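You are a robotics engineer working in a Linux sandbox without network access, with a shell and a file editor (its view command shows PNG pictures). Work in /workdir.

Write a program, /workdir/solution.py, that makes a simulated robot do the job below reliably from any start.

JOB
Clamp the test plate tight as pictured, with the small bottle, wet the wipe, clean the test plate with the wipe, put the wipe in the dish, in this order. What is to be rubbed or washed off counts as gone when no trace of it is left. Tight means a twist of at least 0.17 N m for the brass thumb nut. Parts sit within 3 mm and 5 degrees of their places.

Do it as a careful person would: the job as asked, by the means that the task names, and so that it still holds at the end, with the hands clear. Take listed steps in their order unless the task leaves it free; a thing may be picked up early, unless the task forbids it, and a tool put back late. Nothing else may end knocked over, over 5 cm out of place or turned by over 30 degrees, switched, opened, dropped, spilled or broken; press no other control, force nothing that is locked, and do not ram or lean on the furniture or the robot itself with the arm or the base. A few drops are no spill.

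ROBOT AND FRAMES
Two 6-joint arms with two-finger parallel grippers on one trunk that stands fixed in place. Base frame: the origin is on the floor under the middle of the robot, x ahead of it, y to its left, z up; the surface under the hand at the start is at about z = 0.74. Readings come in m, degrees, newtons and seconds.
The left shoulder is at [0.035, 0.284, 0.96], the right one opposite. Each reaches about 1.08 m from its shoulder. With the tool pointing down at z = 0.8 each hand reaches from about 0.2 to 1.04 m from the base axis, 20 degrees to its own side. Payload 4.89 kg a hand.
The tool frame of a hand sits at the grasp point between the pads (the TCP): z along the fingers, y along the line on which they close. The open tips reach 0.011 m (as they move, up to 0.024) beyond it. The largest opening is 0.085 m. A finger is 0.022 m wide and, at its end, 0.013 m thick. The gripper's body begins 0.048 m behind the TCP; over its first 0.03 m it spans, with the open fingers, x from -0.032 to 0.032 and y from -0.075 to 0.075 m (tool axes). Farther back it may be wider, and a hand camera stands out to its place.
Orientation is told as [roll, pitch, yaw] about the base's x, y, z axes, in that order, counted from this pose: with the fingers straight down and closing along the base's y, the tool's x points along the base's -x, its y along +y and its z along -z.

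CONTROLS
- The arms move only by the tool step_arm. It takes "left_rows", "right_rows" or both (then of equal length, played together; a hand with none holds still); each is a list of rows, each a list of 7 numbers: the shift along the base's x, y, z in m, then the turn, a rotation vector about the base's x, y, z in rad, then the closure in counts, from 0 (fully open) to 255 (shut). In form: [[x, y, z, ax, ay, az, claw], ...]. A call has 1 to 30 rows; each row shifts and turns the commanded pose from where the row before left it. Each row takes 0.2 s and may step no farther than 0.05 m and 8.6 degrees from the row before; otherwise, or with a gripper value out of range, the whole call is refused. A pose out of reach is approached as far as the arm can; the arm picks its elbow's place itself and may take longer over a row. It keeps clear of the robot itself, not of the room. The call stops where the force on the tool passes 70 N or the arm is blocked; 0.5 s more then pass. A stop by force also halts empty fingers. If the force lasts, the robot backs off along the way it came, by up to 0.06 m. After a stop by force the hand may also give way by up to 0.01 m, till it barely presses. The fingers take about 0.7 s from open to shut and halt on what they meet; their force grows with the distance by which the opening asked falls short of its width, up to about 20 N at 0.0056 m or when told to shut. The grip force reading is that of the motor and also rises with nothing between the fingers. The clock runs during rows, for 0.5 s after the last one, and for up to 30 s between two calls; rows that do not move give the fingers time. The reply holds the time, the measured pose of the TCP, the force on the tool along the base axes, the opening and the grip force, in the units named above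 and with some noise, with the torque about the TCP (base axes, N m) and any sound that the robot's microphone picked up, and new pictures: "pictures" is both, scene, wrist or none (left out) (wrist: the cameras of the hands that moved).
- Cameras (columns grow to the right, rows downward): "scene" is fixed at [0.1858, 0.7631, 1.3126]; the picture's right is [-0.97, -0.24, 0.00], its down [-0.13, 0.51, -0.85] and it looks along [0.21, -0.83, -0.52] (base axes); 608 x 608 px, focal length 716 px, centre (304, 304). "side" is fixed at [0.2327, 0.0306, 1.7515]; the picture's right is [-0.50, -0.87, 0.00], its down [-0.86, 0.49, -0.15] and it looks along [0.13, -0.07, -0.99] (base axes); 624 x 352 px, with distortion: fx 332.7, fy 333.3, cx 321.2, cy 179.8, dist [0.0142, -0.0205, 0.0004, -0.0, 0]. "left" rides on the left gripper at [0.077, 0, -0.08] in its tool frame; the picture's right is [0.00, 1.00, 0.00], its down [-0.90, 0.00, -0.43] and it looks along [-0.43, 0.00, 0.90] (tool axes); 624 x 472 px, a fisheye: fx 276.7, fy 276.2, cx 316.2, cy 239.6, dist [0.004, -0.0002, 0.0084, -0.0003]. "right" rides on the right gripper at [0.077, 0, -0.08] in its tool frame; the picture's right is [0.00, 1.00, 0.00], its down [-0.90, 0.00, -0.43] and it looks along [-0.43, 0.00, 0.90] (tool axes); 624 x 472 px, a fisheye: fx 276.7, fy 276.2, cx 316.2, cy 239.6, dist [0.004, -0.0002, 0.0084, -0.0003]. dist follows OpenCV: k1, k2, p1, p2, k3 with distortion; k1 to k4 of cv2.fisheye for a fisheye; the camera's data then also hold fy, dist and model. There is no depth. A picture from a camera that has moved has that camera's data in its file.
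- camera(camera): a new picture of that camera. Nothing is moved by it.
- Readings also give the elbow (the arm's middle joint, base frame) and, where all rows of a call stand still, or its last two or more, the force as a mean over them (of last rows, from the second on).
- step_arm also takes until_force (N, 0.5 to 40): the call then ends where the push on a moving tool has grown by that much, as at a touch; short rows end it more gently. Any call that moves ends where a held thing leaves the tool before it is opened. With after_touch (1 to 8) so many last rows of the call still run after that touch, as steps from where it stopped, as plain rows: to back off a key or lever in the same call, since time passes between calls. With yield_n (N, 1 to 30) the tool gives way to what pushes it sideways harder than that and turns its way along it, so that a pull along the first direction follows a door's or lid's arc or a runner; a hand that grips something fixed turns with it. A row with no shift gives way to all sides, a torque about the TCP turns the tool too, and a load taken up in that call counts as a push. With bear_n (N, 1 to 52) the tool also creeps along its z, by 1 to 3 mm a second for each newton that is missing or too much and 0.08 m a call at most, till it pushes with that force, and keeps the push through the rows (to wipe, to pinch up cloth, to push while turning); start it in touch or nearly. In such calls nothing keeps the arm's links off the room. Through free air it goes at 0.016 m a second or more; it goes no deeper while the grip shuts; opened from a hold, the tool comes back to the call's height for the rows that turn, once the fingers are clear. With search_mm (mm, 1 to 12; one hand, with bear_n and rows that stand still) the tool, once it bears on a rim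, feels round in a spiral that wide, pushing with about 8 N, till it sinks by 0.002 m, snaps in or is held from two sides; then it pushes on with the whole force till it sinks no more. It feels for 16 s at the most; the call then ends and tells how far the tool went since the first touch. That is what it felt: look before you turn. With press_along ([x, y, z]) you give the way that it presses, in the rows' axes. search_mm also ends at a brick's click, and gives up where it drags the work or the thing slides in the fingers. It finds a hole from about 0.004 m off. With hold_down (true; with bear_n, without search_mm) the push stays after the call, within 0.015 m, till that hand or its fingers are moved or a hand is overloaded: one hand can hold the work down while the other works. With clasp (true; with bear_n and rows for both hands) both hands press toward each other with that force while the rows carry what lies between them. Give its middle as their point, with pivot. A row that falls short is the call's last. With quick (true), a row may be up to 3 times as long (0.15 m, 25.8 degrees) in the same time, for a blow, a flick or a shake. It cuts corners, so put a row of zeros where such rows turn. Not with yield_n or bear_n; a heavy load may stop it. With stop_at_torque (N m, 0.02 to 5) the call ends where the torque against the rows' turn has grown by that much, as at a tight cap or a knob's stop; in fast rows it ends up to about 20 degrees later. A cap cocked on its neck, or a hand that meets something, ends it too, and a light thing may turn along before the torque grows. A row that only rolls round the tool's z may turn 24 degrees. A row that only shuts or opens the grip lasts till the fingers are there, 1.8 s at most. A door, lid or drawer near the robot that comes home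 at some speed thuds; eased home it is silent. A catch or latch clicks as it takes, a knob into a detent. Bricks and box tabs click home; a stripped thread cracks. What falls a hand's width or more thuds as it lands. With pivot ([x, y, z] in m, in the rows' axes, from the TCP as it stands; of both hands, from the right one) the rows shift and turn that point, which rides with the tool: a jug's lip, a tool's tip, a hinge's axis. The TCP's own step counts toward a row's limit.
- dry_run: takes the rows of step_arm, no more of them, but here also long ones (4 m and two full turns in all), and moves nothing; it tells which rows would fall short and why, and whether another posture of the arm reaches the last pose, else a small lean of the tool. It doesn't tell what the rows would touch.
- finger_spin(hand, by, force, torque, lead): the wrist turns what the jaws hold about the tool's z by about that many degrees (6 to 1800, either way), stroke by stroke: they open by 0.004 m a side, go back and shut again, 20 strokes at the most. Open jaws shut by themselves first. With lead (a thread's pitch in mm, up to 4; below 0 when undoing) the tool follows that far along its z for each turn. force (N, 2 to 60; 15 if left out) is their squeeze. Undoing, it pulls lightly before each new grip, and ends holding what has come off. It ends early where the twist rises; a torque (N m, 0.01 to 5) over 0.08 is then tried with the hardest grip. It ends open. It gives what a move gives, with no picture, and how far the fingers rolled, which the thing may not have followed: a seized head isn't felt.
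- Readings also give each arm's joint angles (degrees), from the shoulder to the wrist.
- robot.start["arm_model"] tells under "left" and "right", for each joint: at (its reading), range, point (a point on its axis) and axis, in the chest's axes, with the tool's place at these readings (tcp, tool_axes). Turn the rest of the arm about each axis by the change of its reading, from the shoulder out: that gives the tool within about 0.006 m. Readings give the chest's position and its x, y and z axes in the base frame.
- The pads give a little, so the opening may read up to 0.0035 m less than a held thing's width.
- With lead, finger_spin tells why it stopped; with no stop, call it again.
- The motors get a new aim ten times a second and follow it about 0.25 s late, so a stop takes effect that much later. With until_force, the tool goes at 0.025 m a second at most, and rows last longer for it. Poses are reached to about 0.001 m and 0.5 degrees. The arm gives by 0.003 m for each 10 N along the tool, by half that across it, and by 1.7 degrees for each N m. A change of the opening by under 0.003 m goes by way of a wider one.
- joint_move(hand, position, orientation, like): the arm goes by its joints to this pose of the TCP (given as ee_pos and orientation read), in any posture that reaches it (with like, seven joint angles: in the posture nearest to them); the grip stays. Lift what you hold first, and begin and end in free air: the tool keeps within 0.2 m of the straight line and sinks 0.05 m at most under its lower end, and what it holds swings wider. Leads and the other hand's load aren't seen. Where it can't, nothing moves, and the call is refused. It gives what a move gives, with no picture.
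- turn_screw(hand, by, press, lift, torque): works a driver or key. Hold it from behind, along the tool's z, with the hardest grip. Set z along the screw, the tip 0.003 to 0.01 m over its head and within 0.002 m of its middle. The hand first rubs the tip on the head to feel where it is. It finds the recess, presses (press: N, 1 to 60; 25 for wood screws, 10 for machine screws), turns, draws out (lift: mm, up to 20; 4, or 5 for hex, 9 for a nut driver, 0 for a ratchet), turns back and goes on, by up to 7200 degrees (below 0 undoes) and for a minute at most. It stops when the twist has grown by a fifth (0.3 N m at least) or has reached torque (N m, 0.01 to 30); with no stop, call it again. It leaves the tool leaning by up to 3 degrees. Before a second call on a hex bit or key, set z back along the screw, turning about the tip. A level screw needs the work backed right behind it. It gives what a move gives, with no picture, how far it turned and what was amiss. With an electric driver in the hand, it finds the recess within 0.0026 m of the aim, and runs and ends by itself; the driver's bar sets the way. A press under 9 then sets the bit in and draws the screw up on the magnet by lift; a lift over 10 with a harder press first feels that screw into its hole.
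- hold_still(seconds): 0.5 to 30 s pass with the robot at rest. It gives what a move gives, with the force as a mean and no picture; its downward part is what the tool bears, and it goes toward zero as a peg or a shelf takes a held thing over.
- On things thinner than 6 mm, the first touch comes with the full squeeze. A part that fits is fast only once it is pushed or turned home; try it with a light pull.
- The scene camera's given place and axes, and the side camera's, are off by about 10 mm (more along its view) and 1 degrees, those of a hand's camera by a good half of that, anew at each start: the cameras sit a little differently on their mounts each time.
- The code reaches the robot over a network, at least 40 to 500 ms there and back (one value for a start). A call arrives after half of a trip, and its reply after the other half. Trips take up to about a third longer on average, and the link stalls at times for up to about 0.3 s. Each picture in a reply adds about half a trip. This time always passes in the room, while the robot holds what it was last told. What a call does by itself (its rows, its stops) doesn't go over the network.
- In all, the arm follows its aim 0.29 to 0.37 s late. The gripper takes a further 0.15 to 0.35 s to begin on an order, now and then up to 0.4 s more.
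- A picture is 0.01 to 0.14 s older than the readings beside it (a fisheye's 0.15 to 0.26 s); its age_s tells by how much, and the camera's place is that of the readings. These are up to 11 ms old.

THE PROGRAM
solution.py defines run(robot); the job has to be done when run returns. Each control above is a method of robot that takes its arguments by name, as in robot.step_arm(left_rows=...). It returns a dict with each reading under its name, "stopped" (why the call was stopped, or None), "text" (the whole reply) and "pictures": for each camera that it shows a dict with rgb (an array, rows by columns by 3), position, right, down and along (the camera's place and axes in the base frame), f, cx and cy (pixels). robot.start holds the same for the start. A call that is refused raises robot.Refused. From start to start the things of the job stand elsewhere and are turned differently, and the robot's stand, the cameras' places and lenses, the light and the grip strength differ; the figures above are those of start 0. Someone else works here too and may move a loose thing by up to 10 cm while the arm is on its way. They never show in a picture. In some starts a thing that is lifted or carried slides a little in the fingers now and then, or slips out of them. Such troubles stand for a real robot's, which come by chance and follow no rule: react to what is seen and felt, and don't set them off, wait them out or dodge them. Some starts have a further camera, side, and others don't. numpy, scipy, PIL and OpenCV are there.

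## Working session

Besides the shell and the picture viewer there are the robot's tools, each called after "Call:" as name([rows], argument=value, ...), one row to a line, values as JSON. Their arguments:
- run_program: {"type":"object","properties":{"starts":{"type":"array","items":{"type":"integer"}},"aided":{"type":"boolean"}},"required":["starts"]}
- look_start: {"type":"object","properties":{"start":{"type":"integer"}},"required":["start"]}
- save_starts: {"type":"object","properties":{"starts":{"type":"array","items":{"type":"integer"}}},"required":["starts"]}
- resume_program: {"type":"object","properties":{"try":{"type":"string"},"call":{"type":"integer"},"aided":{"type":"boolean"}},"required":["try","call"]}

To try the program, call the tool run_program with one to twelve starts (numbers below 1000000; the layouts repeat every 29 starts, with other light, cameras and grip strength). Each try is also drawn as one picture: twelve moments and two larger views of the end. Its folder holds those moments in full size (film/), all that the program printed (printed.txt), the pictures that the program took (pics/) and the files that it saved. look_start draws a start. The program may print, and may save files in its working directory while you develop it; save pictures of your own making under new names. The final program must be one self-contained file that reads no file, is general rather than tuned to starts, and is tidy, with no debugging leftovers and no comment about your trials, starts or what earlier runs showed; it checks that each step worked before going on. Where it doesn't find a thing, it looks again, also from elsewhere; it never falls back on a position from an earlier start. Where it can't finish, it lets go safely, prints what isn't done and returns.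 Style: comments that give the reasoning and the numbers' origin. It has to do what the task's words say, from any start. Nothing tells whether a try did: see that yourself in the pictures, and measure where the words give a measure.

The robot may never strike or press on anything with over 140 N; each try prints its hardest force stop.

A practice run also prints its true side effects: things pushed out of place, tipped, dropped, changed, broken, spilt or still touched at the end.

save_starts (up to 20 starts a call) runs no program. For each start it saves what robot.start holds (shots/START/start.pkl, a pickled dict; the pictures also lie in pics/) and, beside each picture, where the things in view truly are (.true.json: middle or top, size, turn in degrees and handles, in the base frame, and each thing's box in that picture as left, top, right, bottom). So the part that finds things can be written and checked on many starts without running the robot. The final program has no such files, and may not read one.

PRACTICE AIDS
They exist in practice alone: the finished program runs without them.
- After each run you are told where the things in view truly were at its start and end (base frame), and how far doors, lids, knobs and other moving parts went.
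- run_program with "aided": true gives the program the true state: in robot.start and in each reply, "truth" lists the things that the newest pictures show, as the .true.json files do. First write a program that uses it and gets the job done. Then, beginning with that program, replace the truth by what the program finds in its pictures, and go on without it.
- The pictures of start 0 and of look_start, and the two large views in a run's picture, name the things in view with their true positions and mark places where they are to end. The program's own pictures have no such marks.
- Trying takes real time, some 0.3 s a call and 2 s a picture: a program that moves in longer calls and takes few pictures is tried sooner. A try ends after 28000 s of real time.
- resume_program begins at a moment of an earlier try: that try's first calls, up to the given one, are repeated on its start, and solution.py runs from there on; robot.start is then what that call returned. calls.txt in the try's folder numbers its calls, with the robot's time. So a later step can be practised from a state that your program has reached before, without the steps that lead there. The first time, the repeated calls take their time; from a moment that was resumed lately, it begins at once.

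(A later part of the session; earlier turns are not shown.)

```bash
cd /workdir; cat src/a.py src/b.py
```

```text
"""Clamp the test plate, wet the wipe, clean the plate and put the wipe in the dish.

The clamp base is fixed to the table.  It is the frame for the whole job and the target on
which both hand cameras are calibrated.  Loose things are found by colour in top views made
from several pictures, and measured by fitting their edges to close pictures, also in the hand.
Lengths are in m and angles in degrees.  The sizes of things were measured on the parts; those
of the gripper come from its description.
"""
import contextlib
import itertools

import cv2
import numpy as np
from numpy.linalg import inv
from scipy import ndimage, spatial
from scipy.spatial.transform import Rotation

TABLE = 0.74


class Trouble(Exception):
    """A step went wrong; it may be tried again after a new look."""


# ---------------------------------------------------------------- frames

def frame(x=0.0, y=0.0, z=0.0, yaw=0.0, pitch=0.0, roll=0.0):
    """A frame as a 4 x 4 matrix.  Its first five numbers make a pose; hands never need to roll."""
    a, b, c = np.diag(np.radians([roll, pitch, yaw]))
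    return twist([x, y, z, *c]) @ twist([0, 0, 0, *b]) @ twist([0, 0, 0, *a])


def twist(v):
    """The frame of a shift v[:3] and a rotation vector v[3:] (rad)."""
    F = np.eye(4)
    F[:3, :3] = cv2.Rodrigues(np.array(v[3:], float))[0]
    F[:3, 3] = v[:3]
    return F


def step_between(A, B):
    """Shift and rotation vector, in the robot's axes, that lead from frame A to frame B."""
    return np.concatenate([B[:3, 3] - A[:3, 3], Rotation.from_matrix(B[:3, :3] @ A[:3, :3].T).as_rotvec()])


def stepped(A, step):
    B = twist(step)
    B[:3, :3] = B[:3, :3] @ A[:3, :3]
    B[:3, 3] += A[:3, 3]
    return B


def place(F, points):
    return np.asarray(points, float) @ F[:3, :3].T + F[:3, 3]


def local(F, points):
    return (np.asarray(points, float) - F[:3, 3]) @ F[:3, :3]


def yaw_of(F):
    # Read from the y axis, which stays level however the frame is pitched.
    return np.degrees(np.arctan2(-F[0, 1], F[1, 1]))


def pose_of(F):
    return np.array([*F[:3, 3], yaw_of(F), -np.degrees(np.arcsin(F[2, 0]))])


def raised(pose, by):
    return pose + np.array([0, 0, by, 0, 0])


def at_height(pose, z):
    return raised(pose, z - pose[2])


def subdivide(poses, shift, turn):
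    """The poses that follow the first one in steps of at most shift (m) and turn (degrees)."""
    out = []
    for a, b in itertools.pairwise(poses):
        count = int(np.ceil(max(np.linalg.norm((b - a)[:3]) / shift, np.linalg.norm((b - a)[3:]) / turn) - 1e-6))
        out += [a + (b - a) * (k + 1) / count for k in range(count)]
    return out


def wrap(angle, period=360.0):
    return (angle + period / 2) % period - period / 2


def apart(A, B):
    return np.hypot(*(A[:2, 3] - B[:2, 3]))


def ramp(x, low, high):
    return np.clip((x - low) / (high - low), 0, 1)


# ---------------------------------------------------------------- the gripper's shape

def claw_for(opening):
    """Closure count that gives this opening (measured on the gripper)."""
    return int(round(np.interp(opening, [0, 0.018, 0.035, 0.052, 0.085], [255, 200, 150, 100, 0])))


def tip_depth(opening):
    """How far the fingertips reach beyond the TCP; they swing forward as they shut."""
    return np.interp(opening, [0.025, 0.035, 0.052, 0.07, 0.085], [0.024, 0.0232, 0.0208, 0.0165, 0.011])


def gripper_balls(opening):
    """The gripper as balls (x, y, z, radius) in the hand frame.

    The hand frame sits at the TCP and is parallel to the robot's axes when the orientation
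    reads zero: z leads back to the wrist, the fingers close along y, the camera is at -x.
    """
    tip, pad = -tip_depth(opening), opening / 2
    balls = [(0, 0, 0.078, 0.032), (0, 0, 0.105, 0.04), (0, 0, 0.135, 0.04), (0, 0, 0.17, 0.042),
             (-0.084, 0, 0.094, 0.026), (-0.05, 0, 0.105, 0.032), (-0.035, 0, 0.135, 0.038),  # camera and bracket
             (0.035, 0, 0.1, 0.03), (0.03, 0, 0.125, 0.034)]  # the box across from it
    for side in (-1, 1):
        balls += [(x, side * (pad + 0.0065), tip + z, 0.0065)
                  for x in (-0.005, 0.005) for z in (0.005, 0.014, 0.023, 0.032, 0.041)]
        balls += [(x, side * (pad + y), tip + z, 0.011)
                  for x in (-0.007, 0.007) for y, z in ((0.011, 0.054), (0.023, 0.054))]
        balls += [(0, side * (0.046 + pad / 4), 0.062, 0.018), (0, side * 0.046, 0.085, 0.018),
                  (0, side * (0.018 + pad / 2), tip + 0.074, 0.018)]
    return np.array(balls)


def carried(F, balls):
    return np.c_[place(F, balls[:, :3]), balls[:, 3]]


def gap(balls, blocks):
    """The least distance between balls and blocks; a block is a frame, half sizes and a rounding."""
    return min(((np.linalg.norm(np.maximum(abs(local(F, balls[:, :3])) - half, 0), axis=1) - balls[:, 3]).min()
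                - radius for F, half, radius in blocks), default=1.0)


def swept(poses, balls):
    """The balls of a hand at many places on its way through the poses."""
    return np.concatenate([carried(frame(*pose), balls) for pose in [poses[0], *subdivide(poses, 0.015, 8)]])


# ---------------------------------------------------------------- pictures

class View:
    """A picture of a hand's fisheye camera."""

    def __init__(self, picture, hand, hand_frame, opening):
        self.rgb = picture["rgb"].astype(np.float32)
        self.hand, self.hand_frame, self.opening = hand, hand_frame, opening
        u, _, vt = np.linalg.svd(np.array([picture["right"], picture["down"], picture["along"]]).T)
        self.given = np.eye(4)
        self.given[:3, :3], self.given[:3, 3] = u @ vt, picture["position"]
        self.focal = np.array([picture["f"], picture["fy"]])
        self.centre = np.array([picture["cx"], picture["cy"]])
        self.dist = picture["dist"]
        self.table_colour = None

    @property
    def camera(self):
        F = self.given @ self.hand.mount
        F[:2, 3] -= self.hand.bias
        return F

    def project(self, points, camera=None):
        p = local(self.camera if camera is None else camera, points)
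        r = np.hypot(p[..., 0], p[..., 1]) + 1e-12
        t = np.arctan2(r, p[..., 2])
        t = t * np.polyval([*self.dist[::-1], 1], t * t)
        return p[..., :2] * (t / r)[..., None] * self.focal + self.centre

    def free_pixels(self, margin=0.003):
        """Mask of the pixels that are inside the lens circle and not hidden by the fingers."""
        rows, cols = self.rgb.shape[:2]
        mask = np.zeros((rows, cols), np.uint8)
        cv2.circle(mask, (cols // 2, rows // 2), int(0.48 * cols), 1, -1)
        mask[:4] = mask[-4:] = 0
        balls = gripper_balls(self.opening)
        balls = balls[balls[:, 2] < 0.09]
        centres = place(self.hand_frame, balls[:, :3])
        distance = np.linalg.norm(centres - self.camera[:3, 3], axis=1)
        for (u, v), r in zip(self.project(centres), (balls[:, 3] + margin) / distance * self.focal[0]):
            cv2.circle(mask, (int(u), int(v)), int(r + 1), 0, -1)
        return mask

    def sample(self, pixels, image=None):
        """Colours (or the values of another image) at an array of pixels."""
        grid = pixels.astype(np.float32).reshape(-1, pixels.shape[-2], 2)
        out = cv2.remap(self.rgb if image is None else image, grid, None, cv2.INTER_LINEAR)
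        return out.reshape(pixels.shape[:-1] + out.shape[2:])

    def colours(self, points):
        """Colours at world points, divided by the table's, and which of the points are seen."""
        pixels = self.project(points)
        return self.sample(pixels) / self.table_colour, self.sample(pixels, self.free_pixels()) > 0

    def balance(self, base):
        """Take the table's colour from the ground round the base, most of which is bare."""
        x, y = np.meshgrid(np.arange(-0.11, 0.26, 0.008), np.arange(-0.29, 0.42, 0.008))
        ground = np.stack([x, y, 0 * x], -1)[(abs(x) > 0.11) | (abs(y) > 0.145)]
        pixels = self.project(place(base, ground))
        rgb = self.sample(pixels)[self.sample(pixels, self.free_pixels()) > 0] + 1
        tint = rgb / rgb.mean(1, keepdims=True)
        if self.hand.tint is None:
            self.hand.tint = np.median(tint, 0)
        bare = np.abs(tint - self.hand.tint).max(1) < 0.04
        if bare.sum() > 40:
            self.hand.brightness = np.median(rgb[bare].mean(1))
        self.table_colour = (self.hand.tint * self.hand.brightness).astype(np.float32)
        # Overexposed cloth and metal have lost their hue.  It is given back: their red is 0.84 of their blue.
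        red, blue = self.rgb[..., 0], self.rgb[..., 2]
        red -= ramp(blue, 245, 254) * np.maximum(red - 0.84 * blue * self.hand.tint[0] / self.hand.tint[2], 0)


# ---------------------------------------------------------------- fitting edges

# Weights on the table-balanced (r, g, b) that are higher inside a thing than round it.
DARK, RED, BLUE, YELLOW = (-1 / 3, -1 / 3, -1 / 3), (1, -1, 0), (-1, 0, 1), (0.5, 0.5, -1)
ANY = (0, 0, 0)  # for an edge whose background may be lighter or darker


def edge_points(xy, normal, z, colour, wall=0.0, fillet=0.0):
    """Rows of: point on a top edge, level outward normal, colour weights, wall, fillet.

    Where the camera sees the wall under an edge, the outline is the wall's foot.  A wall of
    nan means that the edge is used only where it is the outline itself.
    """
    return np.array([[*p, z, *n, 0, *colour, wall, fillet] for p, n in zip(xy, normal)])


def rectangle(x0, x1, y0, y1, z, colour, spacing=0.004, **more):
    xy, normal = [], []
    for a, b, n in (((x0, y0), (x1, y0), (0, -1)), ((x0, y1), (x1, y1), (0, 1)),
                    ((x0, y0), (x0, y1), (-1, 0)), ((x1, y0), (x1, y1), (1, 0))):
        length = np.hypot(b[0] - a[0], b[1] - a[1])
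        count, corner = max(10, int(length / spacing)), min(0.2, 0.008 / length)
        xy += [np.add(a, t * np.subtract(b, a)) for t in np.linspace(corner, 1 - corner, count)]
        normal += [n] * count
    return edge_points(xy, normal, z, colour, **more)


def circle(x, y, radius, z, colour, count=32, **more):
    turn = np.linspace(0, 2 * np.pi, count, endpoint=False)
    normal = np.stack([np.cos(turn), np.sin(turn)], 1)
    return edge_points(normal * radius + (x, y), normal, z, colour, **more)


def outline(edges, F, view, blockers):
    """The edge points that this view should show, moved onto the outline (in the frame F)."""
    eye = local(F, view.camera[:3, 3])
    point, normal, wall, fillet = edges[:, :3].copy(), edges[:, 3:6], edges[:, 9], edges[:, 10]
    facing = ((eye - point) * normal).sum(1)
    point[:, 2] -= np.where(facing > 0, np.nan_to_num(wall), 0)
    # On a rounded edge the outline lies where the ray grazes the rounding.
    graze = np.cross(point - eye, np.cross([0, 0, 1], normal))
    graze *= np.sign((graze * normal).sum(1, keepdims=True)) / np.linalg.norm(graze, axis=1, keepdims=True)
    point += fillet[:, None] * (graze - normal - [0, 0, 1])
    world = place(F, point)
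    seen = view.sample(view.project(world), view.free_pixels()) > 0
    seen &= ~(np.isnan(wall) & (facing > -0.01)) & ~hidden(world, view.camera[:3, 3], blockers)
    return point[seen], normal[seen], edges[seen, 6:9]


def hidden(points, eye, blockers):
    """Which points lie behind one of the blocks."""
    out = np.zeros(len(points), bool)
    rays = points - eye
    length = (rays ** 2).sum(1)
    for F, half, radius in blockers:
        start, size = local(F, eye), np.add(half, radius + 0.001)
        near = start @ start - (rays @ (F[:3, 3] - eye)) ** 2 / length < size @ size
        ray = rays[near] @ F[:3, :3] + 1e-12
        a, b = (-size - start) / ray, (size - start) / ray
        out[near] |= np.minimum(a, b).max(1) < np.minimum(np.maximum(a, b).min(1), 1)
    return out


def find_edges(view, F, point, normal, colour, reach):
    """Look across each edge point, up to reach to both sides, for the strongest colour step.

    Gives the pixels found, the pixel normals and which steps are clear enough to count.
    """
    pixel = view.project(place(F, point))
    along = view.project(place(F, point + 0.001 * np.cross([0, 0, 1], normal))) - pixel
    out = view.project(place(F, point + 0.001 * normal)) - pixel
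    along /= np.linalg.norm(along, axis=1, keepdims=True)
    across = along[:, ::-1] * [1, -1]
    per_mm = (across * out).sum(1)
    across *= np.sign(per_mm)[:, None]
    window = np.clip(abs(per_mm) * reach * 1000, 1.5, 30)
    s = np.arange(-int(window.max()) - 5, int(window.max()) + 5.1, 0.5)
    line = pixel[:, None] + across[:, None] * s[:, None]
    rgb = sum(view.sample(line + side * along[:, None]) for side in (-1, 0, 1)) / 3 / view.table_colour
    change, s = rgb[:, :-4] - rgb[:, 4:], s[2:-2]
    step = np.where(colour.any(1, keepdims=True), (change * colour[:, None]).sum(2), abs(change).mean(2))
    best = np.where(abs(s) <= window[:, None], step, -9).argmax(1)
    near = best[:, None] + np.arange(-4, 5)
    values = np.take_along_axis(step, near, 1)
    peak = values[:, 4]
    weight = np.clip(values - 0.5 * peak[:, None], 0, None) + 1e-9
    shift = (weight * s[near]).sum(1) / weight.sum(1)
    clear = (peak > 0.05) & (peak >= values[:, 2:7].max(1))
    return pixel + across * shift[:, None], across, clear


def fit(edges, F, views, spread, reach=0.006, blockers=()):
    """Move the frame F till the edges lie on those in the views.

    spread tells how far F may be off along and about its own axes (m, rad; zero holds it).
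    Six more entries let the mount of the views' camera be fitted too.  Gives the new frame and
    the share of the visible edges that were found in place: of those that face x or of those
    that face y, whichever is less, as a bar shifted along itself still matches with its sides.
    """
    spread = np.r_[spread, np.zeros(12 - len(spread))]
    free, x = np.flatnonzero(spread), np.zeros(12)

    def misses(x, found):
        at, mount = F @ twist(x[:6]), twist(x[6:])
        return np.concatenate([((view.project(place(at, point), view.camera @ mount) - pixel) * across).sum(1)
                               for view, point, pixel, across in found])

    shown = [(view, *outline(edges, F, view, blockers)) for view in views]
    shown = [item for item in shown if len(item[1])]
    mount_before = views[0].hand.mount
    for window in np.geomspace(reach, 0.0007, 5):
        views[0].hand.mount = mount_before @ twist(x[6:])
        steps = [find_edges(view, F @ twist(x[:6]), *rest, window) for view, *rest in shown]
        views[0].hand.mount = mount_before
        found = [(view, point[clear], pixel[clear], across[clear])
                 for (view, point, _, _), (pixel, across, clear) in zip(shown, steps)]
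        if sum(len(item[1]) for item in found) < 12:
            return F, 0.0
        for _ in range(4):
            # Gauss-Newton with Cauchy weights, so that stray edges count for little.
            miss = misses(x, found)
            J = np.stack([(misses(x + 1e-5 * np.eye(12)[i], found) - miss) / 1e-5 for i in free], 1)
            weight = 1 / (1 + (miss / max(0.4, 1.5 * np.median(abs(miss)))) ** 2)
            prior = 1 / spread[free] ** 2
            x[free] -= np.linalg.solve((J.T * weight) @ J + np.diag(prior), J.T @ (weight * miss) + prior * x[free])
    views[0].hand.mount = mount_before @ twist(x[6:])
    good = np.concatenate([clear for _, _, clear in steps])
    good[good] = abs(misses(x, found)) < 1.5
    facing = np.concatenate([normal[:, :2] for _, _, normal, _ in shown]) ** 2
    return F @ twist(x[:6]), (good @ facing / (facing.sum(0) + 1)).min()
```

```bash
cd /workdir; cat src/c.py src/d.py
```

```text
# ---------------------------------------------------------------- the things of the job

class Thing:
    """A thing with its frame at the middle of its underside and x along its length.

    size is its box, tone tells from table-balanced colours how much a spot looks like it,
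    edges are fitted to pictures, and blocks (middle, half sizes, rounding) stand for it when
    the hand has to keep clear.  period is the turn after which it looks the same (0: round).
    level is the height of what shows its tone, and from_above are other edges for steep views.
    """

    def __init__(self, name, size, tone, edges, period, blocks=None, level=None, from_above=None):
        self.name, self.size, self.tone, self.edges, self.period = name, np.array(size), tone, edges, period
        self.outlines = [edges] if from_above is None else [edges, from_above]
        self.shape = blocks or [((0, 0, size[2] / 2), self.size / 2, 0.0)]
        self.level = size[2] * 0.7 if level is None else level
        self.balls = np.array([(*np.add(middle, p), radius) for middle, half, radius in self.shape for p in
                               itertools.product(*(np.linspace(-h, h, int(np.ceil(h / 0.01)) + 1) for h in half))])
        self.frame, self.hint = None, None

    def lose(self, near):
        """The thing's place is no longer known; it is likely to be near this frame."""
        self.frame, self.hint = None, frame(*near[:2, 3], TABLE, yaw_of(near))

    def blocks(self, F=None):
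        F = self.frame if F is None else F
        return [] if F is None else [(F @ frame(*middle), half, radius) for middle, half, radius in self.shape]

    def template(self, u, v):
        """The tone expected at these spots: 1 on the thing, 0 in a rim round it, else nan."""
        if self.period:
            outside = np.maximum(abs(u) - self.size[0] / 2, abs(v) - self.size[1] / 2)
        else:
            outside = np.hypot(u, v) - self.size[0] / 2
        return np.where(outside < 0.012, 1 - ramp(outside, -0.001, 0.003), np.nan)

    def settle(self, F, views, blockers, reach=0.007):
        """Fit the thing where it rests, level and at the height of F; gives its frame and the fit's quality."""
        spread = [0.01, 0.01, 0, 0, 0, 0.1 * bool(self.period)]
        return max((fit(edges, F, views, spread, reach, blockers) for edges in self.outlines), key=lambda found: found[1])


class Bottle(Thing):
    """It is found by its blue cap; x points the way that the open lid hangs."""

    def settle(self, F, views, blockers, reach=0.007):
        F, quality = super().settle(F, views, blockers, reach)
        # The lid is a blue disc of the same size, but only the cap has the white shoulder all round it.
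        shoulder = top_view(grey_tone, views, place(F, circle(0, 0, 0.02, 0.123, ANY)[None, :, :3]), [])
        return self.turn_to_lid(F, views), quality * np.nan_to_num(shoulder, nan=0.8).mean() ** 2

    @staticmethod
    def turn_to_lid(F, views):
        """Turn the frame so that x points where the lid, a disc leaning 50 degrees, is seen."""
        disc = place(frame(0.031, 0, 0.162, pitch=-50), circle(0, 0, 0.012, 0, ANY, 16)[:, :3])
        turns = np.arange(0, 360, 4)
        tone = top_view(navy_tone, views, np.array([place(F @ frame(yaw=turn), disc) for turn in turns]), [])
        score = ndimage.gaussian_filter1d(np.nan_to_num(tone, nan=0.3).mean(1), 3, mode="wrap")
        return F @ frame(yaw=turns[score.argmax()])


class Plate(Thing):
    """The plate looks pale, with two blue pictures and a step wedge that tell its turn."""

    def template(self, u, v):
        tone = 0.35 * super().template(u, v)
        tone[(abs(abs(u) - 0.045) < 0.041) & (abs(v - 0.001) < 0.0335)] = 1
        tone[(abs(u + 0.02) < 0.024) & (abs(v + 0.0415) < 0.005)] = 1
        tone[np.hypot(u - 0.046, v - 0.003) < 0.031] = 0.55
        tone[(v > -0.018) & (abs(u + 0.046) < 0.5 * (0.022 - v))] = 0.4
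        return tone


def chroma(rgb, weights):
    """A colour difference with the brightness divided out, so that shadows don't count."""
    return rgb @ np.array(weights, np.float32) / (rgb.mean(-1) + 0.02)


# The limits lie between the table (0) and the things: bare metal and white cloth read about
# 0.25 on BLUE, the print and the cap 0.5 to 1, the red bar 1.2 on RED, brass 1 on YELLOW.
def grey_tone(rgb):
    return ramp(chroma(rgb, BLUE), 0.04, 0.16)


def print_tone(rgb):
    return ramp(chroma(rgb, BLUE), 0.0, 0.75)


def red_tone(rgb):
    return ramp(chroma(rgb, RED), 0.35, 0.8)


def brass_tone(rgb):
    return ramp(chroma(rgb, YELLOW), 0.12, 0.45) * (1 - red_tone(rgb))


def navy_tone(rgb):
    return ramp(chroma(rgb, BLUE), 0.36, 0.54) * (1 - ramp(rgb[..., 1], 0.75, 0.9))


def dark_tone(rgb):
    return 1 - ramp(rgb.mean(-1), 0.6, 0.85)


BASE_TOP, SHEET = 0.016, 0.0006
PLATE_TOP = BASE_TOP + SHEET
STUD_X, STUD_Y, STUD_TOP = 0.054, 0.060, 0.037
PIN_X, PIN_TOP = -0.063, 0.0275
CAP = (-1, 0, 0.7)  # blue, and darker than the white shoulder
HOLE = (0.5, 0, -1)  # a hole is darker or, with the table behind it, less blue than the metal


def make_base():
    studs = [((STUD_X, y, STUD_TOP / 2), (0, 0, STUD_TOP / 2 - 0.003), 0.003) for y in (-STUD_Y, STUD_Y)]
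    pins = [((PIN_X, y, PIN_TOP / 2), (0, 0, PIN_TOP / 2 - 0.003), 0.003) for y in (-0.11, 0.11)]
    # The foot lies in its own shadow, so only the rounded top edges are used.
    edges = rectangle(-0.1003, 0.1003, -0.1353, 0.1353, BASE_TOP, DARK, wall=np.nan, fillet=0.0025)
    return Thing("base", (0.2, 0.27, BASE_TOP), dark_tone, edges, 180,
                 [((0, 0, BASE_TOP / 2), (0.1, 0.135, BASE_TOP / 2), 0)] + studs + pins, BASE_TOP)


def make_plate():
    # The lip stands along the +y edge, next to the holes.
    edges = np.concatenate([rectangle(x0, x1, -0.0327, 0.0343, SHEET, BLUE, 0.003)
                            for x0, x1 in ((-0.086, -0.004), (0.004, 0.086))])
    edges = edges[(abs(edges[:, 0] - 0.046) > 0.021) | (edges[:, 4] < 0.5)]  # the flower reaches the rim
    wedge = rectangle(-0.06, 0.0035, -0.0466, -0.0367, SHEET, BLUE, 0.003)
    rim = rectangle(-0.1, 0.1, -0.075, 0.075, SHEET, BLUE, 0.008)
    edges = np.concatenate([edges, wedge[wedge[:, 4] < -0.5], rim[rim[:, 4] < 0.5]]
                           + [circle(x, STUD_X, 0.0036, SHEET, HOLE, 16) for x in (-STUD_Y, STUD_Y)])
    return Plate("plate", (0.2, 0.15, 0.018), print_tone, edges, 360,
                 [((0, 0, 0), (0.1, 0.075, SHEET / 2), 0), ((0, 0.075, 0.009), (0.1, SHEET / 2, 0.009), 0)], SHEET)


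def make_head_bar():
    # Its side walls mirror the table, so the top edges count from every side.
    edges = np.concatenate([rectangle(-0.095, 0.095, -0.011, 0.011, 0.013, ANY)]
                           + [circle(x, 0, 0.0034, 0.013, DARK, 20) for x in (-STUD_Y, STUD_Y)])
    return Thing("silver bar", (0.19, 0.022, 0.013), grey_tone, edges, 180)


def make_tail_bar():
    return Thing("red bar", (0.24, 0.018, 0.015), red_tone,
                 rectangle(-0.1198, 0.1198, -0.0088, 0.0088, 0.015, RED, wall=0.015), 180)


def make_nut():
    # A knurled disc on a narrower collar.
    edges = np.r_[circle(0, 0, 0.0122, 0.0142, YELLOW, 40, wall=0.0102), circle(0, 0, 0.0038, 0.0142, DARK, 16)]
    return Thing("nut", (0.025, 0.025, 0.015), brass_tone, edges, 0, [((0, 0, 0.0075), (0, 0, 0), 0.0125)])


def make_bottle():
    blocks = [((0, 0, 0.06), (0, 0, 0.05), 0.025), ((0, 0, 0.137), (0, 0, 0), 0.02),
              ((0.031, 0, 0.162), (0, 0, 0), 0.019)]
    # From aside the foot of the cap's wall stands out; from above, its top.
    foot, top = (circle(0, 0, 0.016, 0.147, CAP, 40, wall=wall) for wall in (0.017, 0))
    return Bottle("bottle", (0.034, 0.034, 0.175), navy_tone, foot, 0, blocks, 0.141, top)


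def make_wipe():
    return Thing("wipe", (0.076, 0.076, 0.005), grey_tone,
                 rectangle(-0.038, 0.038, -0.038, 0.038, 0.005, BLUE, wall=0.003), 90)


def make_dish():
    walls = [((x * 0.061, y * 0.051, 0.011), (0.004 if x else 0.065, 0.004 if y else 0.055, 0.011), 0)
             for x, y in ((1, 0), (-1, 0), (0, 1), (0, -1))]
    # The rim overhangs, so that in steep views its near side is an outline too.
    far_rim, rim = (rectangle(-0.065, 0.065, -0.055, 0.055, 0.022, BLUE, wall=wall) for wall in (np.nan, 0))
    return Thing("dish", (0.13, 0.11, 0.022), grey_tone, far_rim, 180, walls, from_above=rim)


# ---------------------------------------------------------------- searching

def top_view(tone, views, points, blockers):
    """The mean tone over the views at a grid of world points; nan where none sees them."""
    total, weights = 0.0, 0.0
    for view in views:
        rgb, seen = view.colours(points)
        seen &= ~hidden(points.reshape(-1, 3), view.camera[:3, 3], blockers).reshape(seen.shape)
        # Flat views smear whatever has height, so steep ones count most; under 20 degrees not at all.
        ray = view.camera[:3, 3] - points
        steep = ray[..., 2] / np.linalg.norm(ray, axis=-1)
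        weight = np.where(seen & (steep > 0.34), steep ** 8, 0)
        total, weights = total + weight * tone(rgb), weights + weight
    return np.where(weights > 0, total / (weights + 1e-12), np.nan)


def likely_places(thing, views, area, blockers, cell, doubtful=None):
    """Slide and turn the thing's template over a top view; gives the three best (score, frame).

    area is a frame on the surface and the x and y limits of the search in it.  Where
    doubtful(x, y) is true, bare table doesn't count against the thing.
    """
    F, (x0, x1), (y0, y1) = area
    x, y = np.meshgrid(np.arange(x0, x1, cell), np.arange(y0, y1, cell), indexing="ij")
    tone = top_view(thing.tone, views, place(F, np.stack([x, y, 0 * x + thing.level], -1)), blockers)
    if doubtful:
        tone[doubtful(x, y) & (tone < 0.15)] = np.nan
    seen = np.isfinite(tone).astype(np.float32)
    tone = np.nan_to_num(tone).astype(np.float32)
    half = int(np.hypot(*thing.size[:2]) / 2 / cell) + 6
    a, b = np.mgrid[-half:half + 1, -half:half + 1] * cell

    def correlate(image, kernel):
        return cv2.filter2D(image, -1, kernel.astype(np.float32), borderType=cv2.BORDER_CONSTANT)

    turns = np.arange(0, thing.period or 1, 4)
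    scores = []
    for turn in np.radians(turns):
        t = thing.template(a * np.cos(turn) + b * np.sin(turn), b * np.cos(turn) - a * np.sin(turn))
        w = np.isfinite(t) / np.isfinite(t).sum()
        variance, t = np.nanvar(t), np.nan_to_num(t)
        error = correlate(tone ** 2, w) - 2 * correlate(tone, w * t) + correlate(seen, w * t * t)
        # 1 is a perfect match and 0 no better than a plain surface; what is hidden proves nothing.
        match = 1 - error / np.maximum(correlate(seen, w), 0.05) / variance
        scores.append(match * np.sqrt(abs(correlate(seen, t / t.sum()))))
    scores, out = np.array(scores), []
    for _ in range(3):
        k, i, j = np.unravel_index(scores.argmax(), scores.shape)
        out.append((scores[k, i, j], F @ frame(x[i, j], y[i, j], 0, turns[k])))
        alike = abs(wrap(turns - turns[k], thing.period or 360)) < 30
        scores[alike, max(i - 6, 0):i + 7, max(j - 6, 0):j + 7] = -1
    return out


def cloth_patches(rgb, ground, seen):
    """Masks of the patches of cloth colour in a top view (2 mm cells) where it differs from an earlier one.

    The colour alone won't do: metal has much the same.  The wipe covers 30 to 58 square cm.
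    """
    rgb, ground = (ndimage.gaussian_filter(image, (1, 1, 0)) for image in (rgb, ground))
    mask = seen & (abs(rgb - ground).max(-1) > 0.04) & (abs(chroma(rgb, BLUE) - 0.19) < 0.1) & (rgb.mean(-1) > 0.55)
    mask = ndimage.binary_closing(ndimage.binary_opening(mask, iterations=2), iterations=4)
    labels, count = ndimage.label(ndimage.binary_fill_holes(mask))
    return [labels == k + 1 for k in range(count) if 8 < (labels == k + 1).sum() * 0.04 < 80]


def search(thing, views, area, blockers, cell=0.003, doubtful=None):
    """How well the thing's look and edges match the views at best (0: nowhere), and its frame there."""
    best = 0.0, None
    for score, F in likely_places(thing, views, area, blockers, cell, doubtful):
        if score > 0.35:
            F, quality = thing.settle(F, views, blockers, 2.5 * cell)
            if quality > 0.3 and score * quality > best[0]:
                best = score * quality, F
    return best


# ---------------------------------------------------------------- an arm and its hand

class Arm:
    """The kinematics of an arm, from the robot's own description of it."""

    def __init__(self, start, side):
        model, chest, tool = start["arm_model"][side], np.eye(4), np.eye(4)
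        chest[:3, :3], chest[:3, 3] = np.transpose(start["chest axes"]), start["chest position"]
        tool[:3, :3], tool[:3, 3] = np.transpose(model["tool_axes"]) * [-1, 1, -1], model["tcp"]
        self.used = np.any(model["axis"], 1)
        self.rest, self.hand = np.radians(model["at"])[self.used], chest @ tool
        self.points = place(chest, model["point"])[self.used]
        self.axes = np.array(model["axis"])[self.used] @ chest[:3, :3].T
        # Keep 4 degrees from each stop, the elbow from lying straight or folding onto the
        # body, and the wrist's middle joint 28 degrees from where two axes line up.
        self.limits = np.array(model["range"])[self.used] + [4, -4]
        self.limits[2], self.limits[4] = (15, 153), (28, 152)

    def forward(self, joints):
        """The hand's frame, and a point on each joint's axis and its direction."""
        T, points, axes = np.eye(4), [], []
        for point, axis, turn in zip(self.points, self.axes, joints - self.rest):
            points.append(place(T, point))
            axes.append(T[:3, :3] @ axis)
            link = twist([0, 0, 0, *axis * turn])
            link[:3, 3] = point - link[:3, :3] @ point
            T = T @ link
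        return T @ self.hand, np.array(points), np.array(axes)

    def solve(self, pose, joints):
        """Joints near the given ones that reach the pose (damped Newton steps), or None."""
        goal = frame(*pose)
        for _ in range(16):
            F, points, axes = self.forward(joints)
            miss = step_between(F, goal)
            if abs(miss).max() < 0.002:
                return joints
            J = np.r_[np.cross(axes, F[:3, 3] - points).T, axes.T]
            step = J.T @ np.linalg.solve(J @ J.T + 1e-5 * np.eye(6), miss)
            joints = joints + step * min(1, 0.6 / abs(step).max())
        return None

    def excess(self, joints):
        """How far each joint is beyond its limits."""
        return abs(np.clip(np.degrees(joints), *self.limits.T) - np.degrees(joints))

    def allows(self, joints, blocks, excess=0.0):
        """Whether the joints are within their limits and the links, as balls of 0.065 m, are clear."""
        if joints is None or np.any(self.excess(joints) > excess):
            return False
        F, points, _ = self.forward(joints)
        links = [*np.linspace(points[2], points[3], 5), points[4], place(F, [0, 0, 0.242])]
        return gap(np.c_[links, np.full(len(links), 0.065)], blocks) > 0.005

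    def strain(self, pose):
        """A cost that grows as the wrist, 0.242 m behind the TCP, comes close to the shoulder or the trunk."""
        wrist = place(frame(*pose), [0, 0, 0.242])
        return ramp(0.35 - np.hypot(*(wrist - self.points[0])[:2]), 0, 0.08) + ramp(0.3 - wrist[0], 0, 0.1)

    def posture(self, pose, blocks):
        """The joints at this pose, or None.  The last joint has under a full turn, so they are unique."""
        joints = self.rest
        for share in (0, 0.5, 1) if abs(pose[4]) > 20 else (1,):
            solved = self.solve(pose * [1, 1, 1, 1, share], joints)
            joints = joints if solved is None and share < 1 else solved
        if joints is not None:
            joints = np.r_[joints[:-1], wrap(joints[-1], 2 * np.pi)]
        return joints if self.allows(joints, blocks) else None

    def follow(self, poses, joints, blocks):
        """The joints at the end of a way through the poses, or None if the arm can't take it."""
        excess = 1.5 * self.excess(joints)  # a joint that has strayed must be let back
        for pose in subdivide(poses, 0.08, 25):
            joints = self.solve(pose, joints)
            if not self.allows(joints, blocks, excess):
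                return None
        return joints


class Hand:
    """Moves one hand and keeps its readings, its camera's calibration and what it holds."""

    def __init__(self, robot, side):
        self.robot, self.side, self.arm = robot, side, Arm(robot.start, side)
        self.sign = 1 if side == "left" else -1
        self.mount, self.bias, self.tint, self.brightness, self.base = np.eye(4), np.zeros(2), None, None, None
        self.claw, self.load, self.hold, self.release, self.sounds = 0, None, None, None, ""
        self.note(robot.start)
        self.forget_aim()

    def note(self, reply):
        self.reply = reply
        self.frame = frame(*reply[self.side + "_ee_pos"], *reply[self.side + "_orientation"][::-1])
        self.joints = np.radians(reply[self.side + "_joint angles"])[self.arm.used]
        self.opening, self.grip = reply[self.side + "_opening"], reply[self.side + "_finger_force"]
        self.sounds += str(reply.get("heard", ""))
        if self.load and "left the tool" in (reply.get("stopped") or ""):
            self.load.lose(self.frame @ self.hold)
            self.load = None

    def forget_aim(self):
        # Rows count from the commanded pose, which can't be read.  The hand lands some 0.3 mm
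        # and 0.15 degrees round it, so it is tracked here and corrected by a running mean.
        self.aim, self.landings = self.frame.copy(), 0

    @property
    def pose(self):
        return pose_of(self.aim)

    def view(self):
        return View(self.reply["pictures"][self.side], self, self.frame, self.opening)

    def from_here(self, poses):
        """The present pose and the given ones, with whole turns taken out of the first step."""
        turns = poses[0][3] - self.pose[3] - wrap(poses[0][3] - self.pose[3])
        return [self.pose] + [np.subtract(pose, [0, 0, 0, turns, 0]) for pose in poses]

    def steps(self, poses, shift, turn):
        frames = [self.aim] + [frame(*pose) for pose in subdivide(self.from_here(poses), shift, turn)]
        return [step_between(A, B) for A, B in itertools.pairwise(frames)]

    def reaches(self, poses):
        """The robot's own word on a way; it also knows its trunk and the other arm."""
        for coarse in (1, 1.5, 2.5, 4):
            steps = self.steps(poses, 0.15 * coarse, 40 * coarse)
            if len(steps) <= 30:
                break
        try:
            reply = self.robot.dry_run(**{self.side + "_rows": [[*step.tolist(), self.claw] for step in steps]})
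        except self.robot.Refused:
            return True  # too long to ask about; the way has passed this program's own checks
        return "fall short" not in reply["text"]

    def play(self, steps, claws=None, look=False, **options):
        """Send rows.  Tells whether they ended at a touch that was asked for."""
        claws = [self.claw] * len(steps) if claws is None else claws
        self.claw = claws[-1]
        rows = [[*map(float, step), int(claw)] for step, claw in zip(steps, claws)]
        # The arm is 0.37 s late and a picture 0.26 s old at most; two rows more let both catch up.
        rows += [[0.0] * 6 + [int(self.claw)]] * (2 if look else 0)
        while rows:
            part, rows = rows[:30], rows[30:]
            pictures = {"pictures": "wrist"} if look and not rows else {}
            self.note(self.robot.step_arm(**{self.side + "_rows": part}, **pictures, **options))
            for row in part:
                self.aim = stepped(self.aim, row[:6])
            stopped = self.reply["stopped"] or ""
            if "as much as was asked" in stopped:
                way = np.array(part[0][:3]) / np.linalg.norm(part[0][:3])
                self.aim[:3, 3] += way * (way @ (self.frame - self.aim)[:3, 3])
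                return True
            if stopped or "bear_n" in options or "out of reach" in self.reply["text"]:
                self.forget_aim()
            if stopped or "out of reach" in self.reply["text"]:
                raise Trouble(stopped or f"the {self.side} hand fell short")
        return False

    def move(self, *poses, claw=None, pace=0.045, look=False):
        """Go through the poses in straight lines, at most pace m in each row."""
        self.claw = self.claw if claw is None else claw
        steps = self.steps(poses, pace, min(8, 250 * pace)) or [np.zeros(6)]
        self.play(steps, look=look)
        # The motors ignore a change of aim under 1 mm or 0.5 degrees, so only larger ones teach anything.
        fresh = np.repeat([np.linalg.norm(steps[-1][:3]) > 0.004, np.linalg.norm(steps[-1][3:]) > 0.025], 3)
        self.landings = np.minimum(self.landings + fresh, 6)
        self.aim = stepped(self.aim, step_between(self.aim, self.frame) * fresh / np.maximum(self.landings, 1))

    def lift(self, by, **options):
        self.move(raised(self.pose, by), **options)

    def lower(self, depth, force=2.5, pace=0.001):
        """Go straight down, gently; tells whether something was touched on the way."""
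        count = max(1, int(np.ceil(depth / pace)))
        return self.play([[0, 0, -depth / count, 0, 0, 0]] * count, until_force=force)

    def set_claw(self, claw, look=False):
        self.play([np.zeros(6)], [claw], look)

    def close(self, claws):
        """Close by these counts, one in each row, and remember the opening that lets go again."""
        self.release = self.claw
        self.play(np.zeros((len(claws), 6)), claws)

    def gather(self, waist):
        """Close on cloth, with the fingertips pressed on the ground, in steps of about 10 mm.

        Bunched flat, it pushes back at this waist.  If it arches up, the fingers close on till it does.
        """
        self.release = self.claw
        for opening in [*np.linspace(self.opening, waist, int((self.opening - waist) / 0.01) + 2),
                        *np.arange(waist - 0.004, 0.002, -0.004)]:
            # Cloth that only gives way can be reported as lost; whether it is held shows on lifting.
            with contextlib.suppress(Trouble):
                self.play(np.zeros((3, 6)), [claw_for(opening)] * 3, bear_n=4)
            print("DBG gather", self.opening, self.grip)
            if opening <= waist and self.grip > 2.2:
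                break
        self.lift(0.003)

    def open(self, opening=None):
        self.load, claw, self.release = None, claw_for(opening) if opening else self.release, None
        self.set_claw(claw)

    def take(self, thing):
        """Note that the thing is between the fingers, and try it with a light pull: no part weighs over 3 N."""
        self.load, self.hold = thing, inv(self.frame) @ thing.frame
        if self.play([[0, 0, 0.002, 0, 0, 0]] * 4, until_force=6):
            raise Trouble(f"the {thing.name} is held fast")

    def backed(self, by):
        """The pose farther back along the fingers."""
        return pose_of(self.aim @ frame(z=by))

    def balls(self, opening=None):
        """The gripper and what it holds, as balls in the hand frame."""
        balls = gripper_balls(self.opening if opening is None else opening)
        return balls if self.load is None else np.r_[balls, carried(self.hold, self.load.balls)]
```

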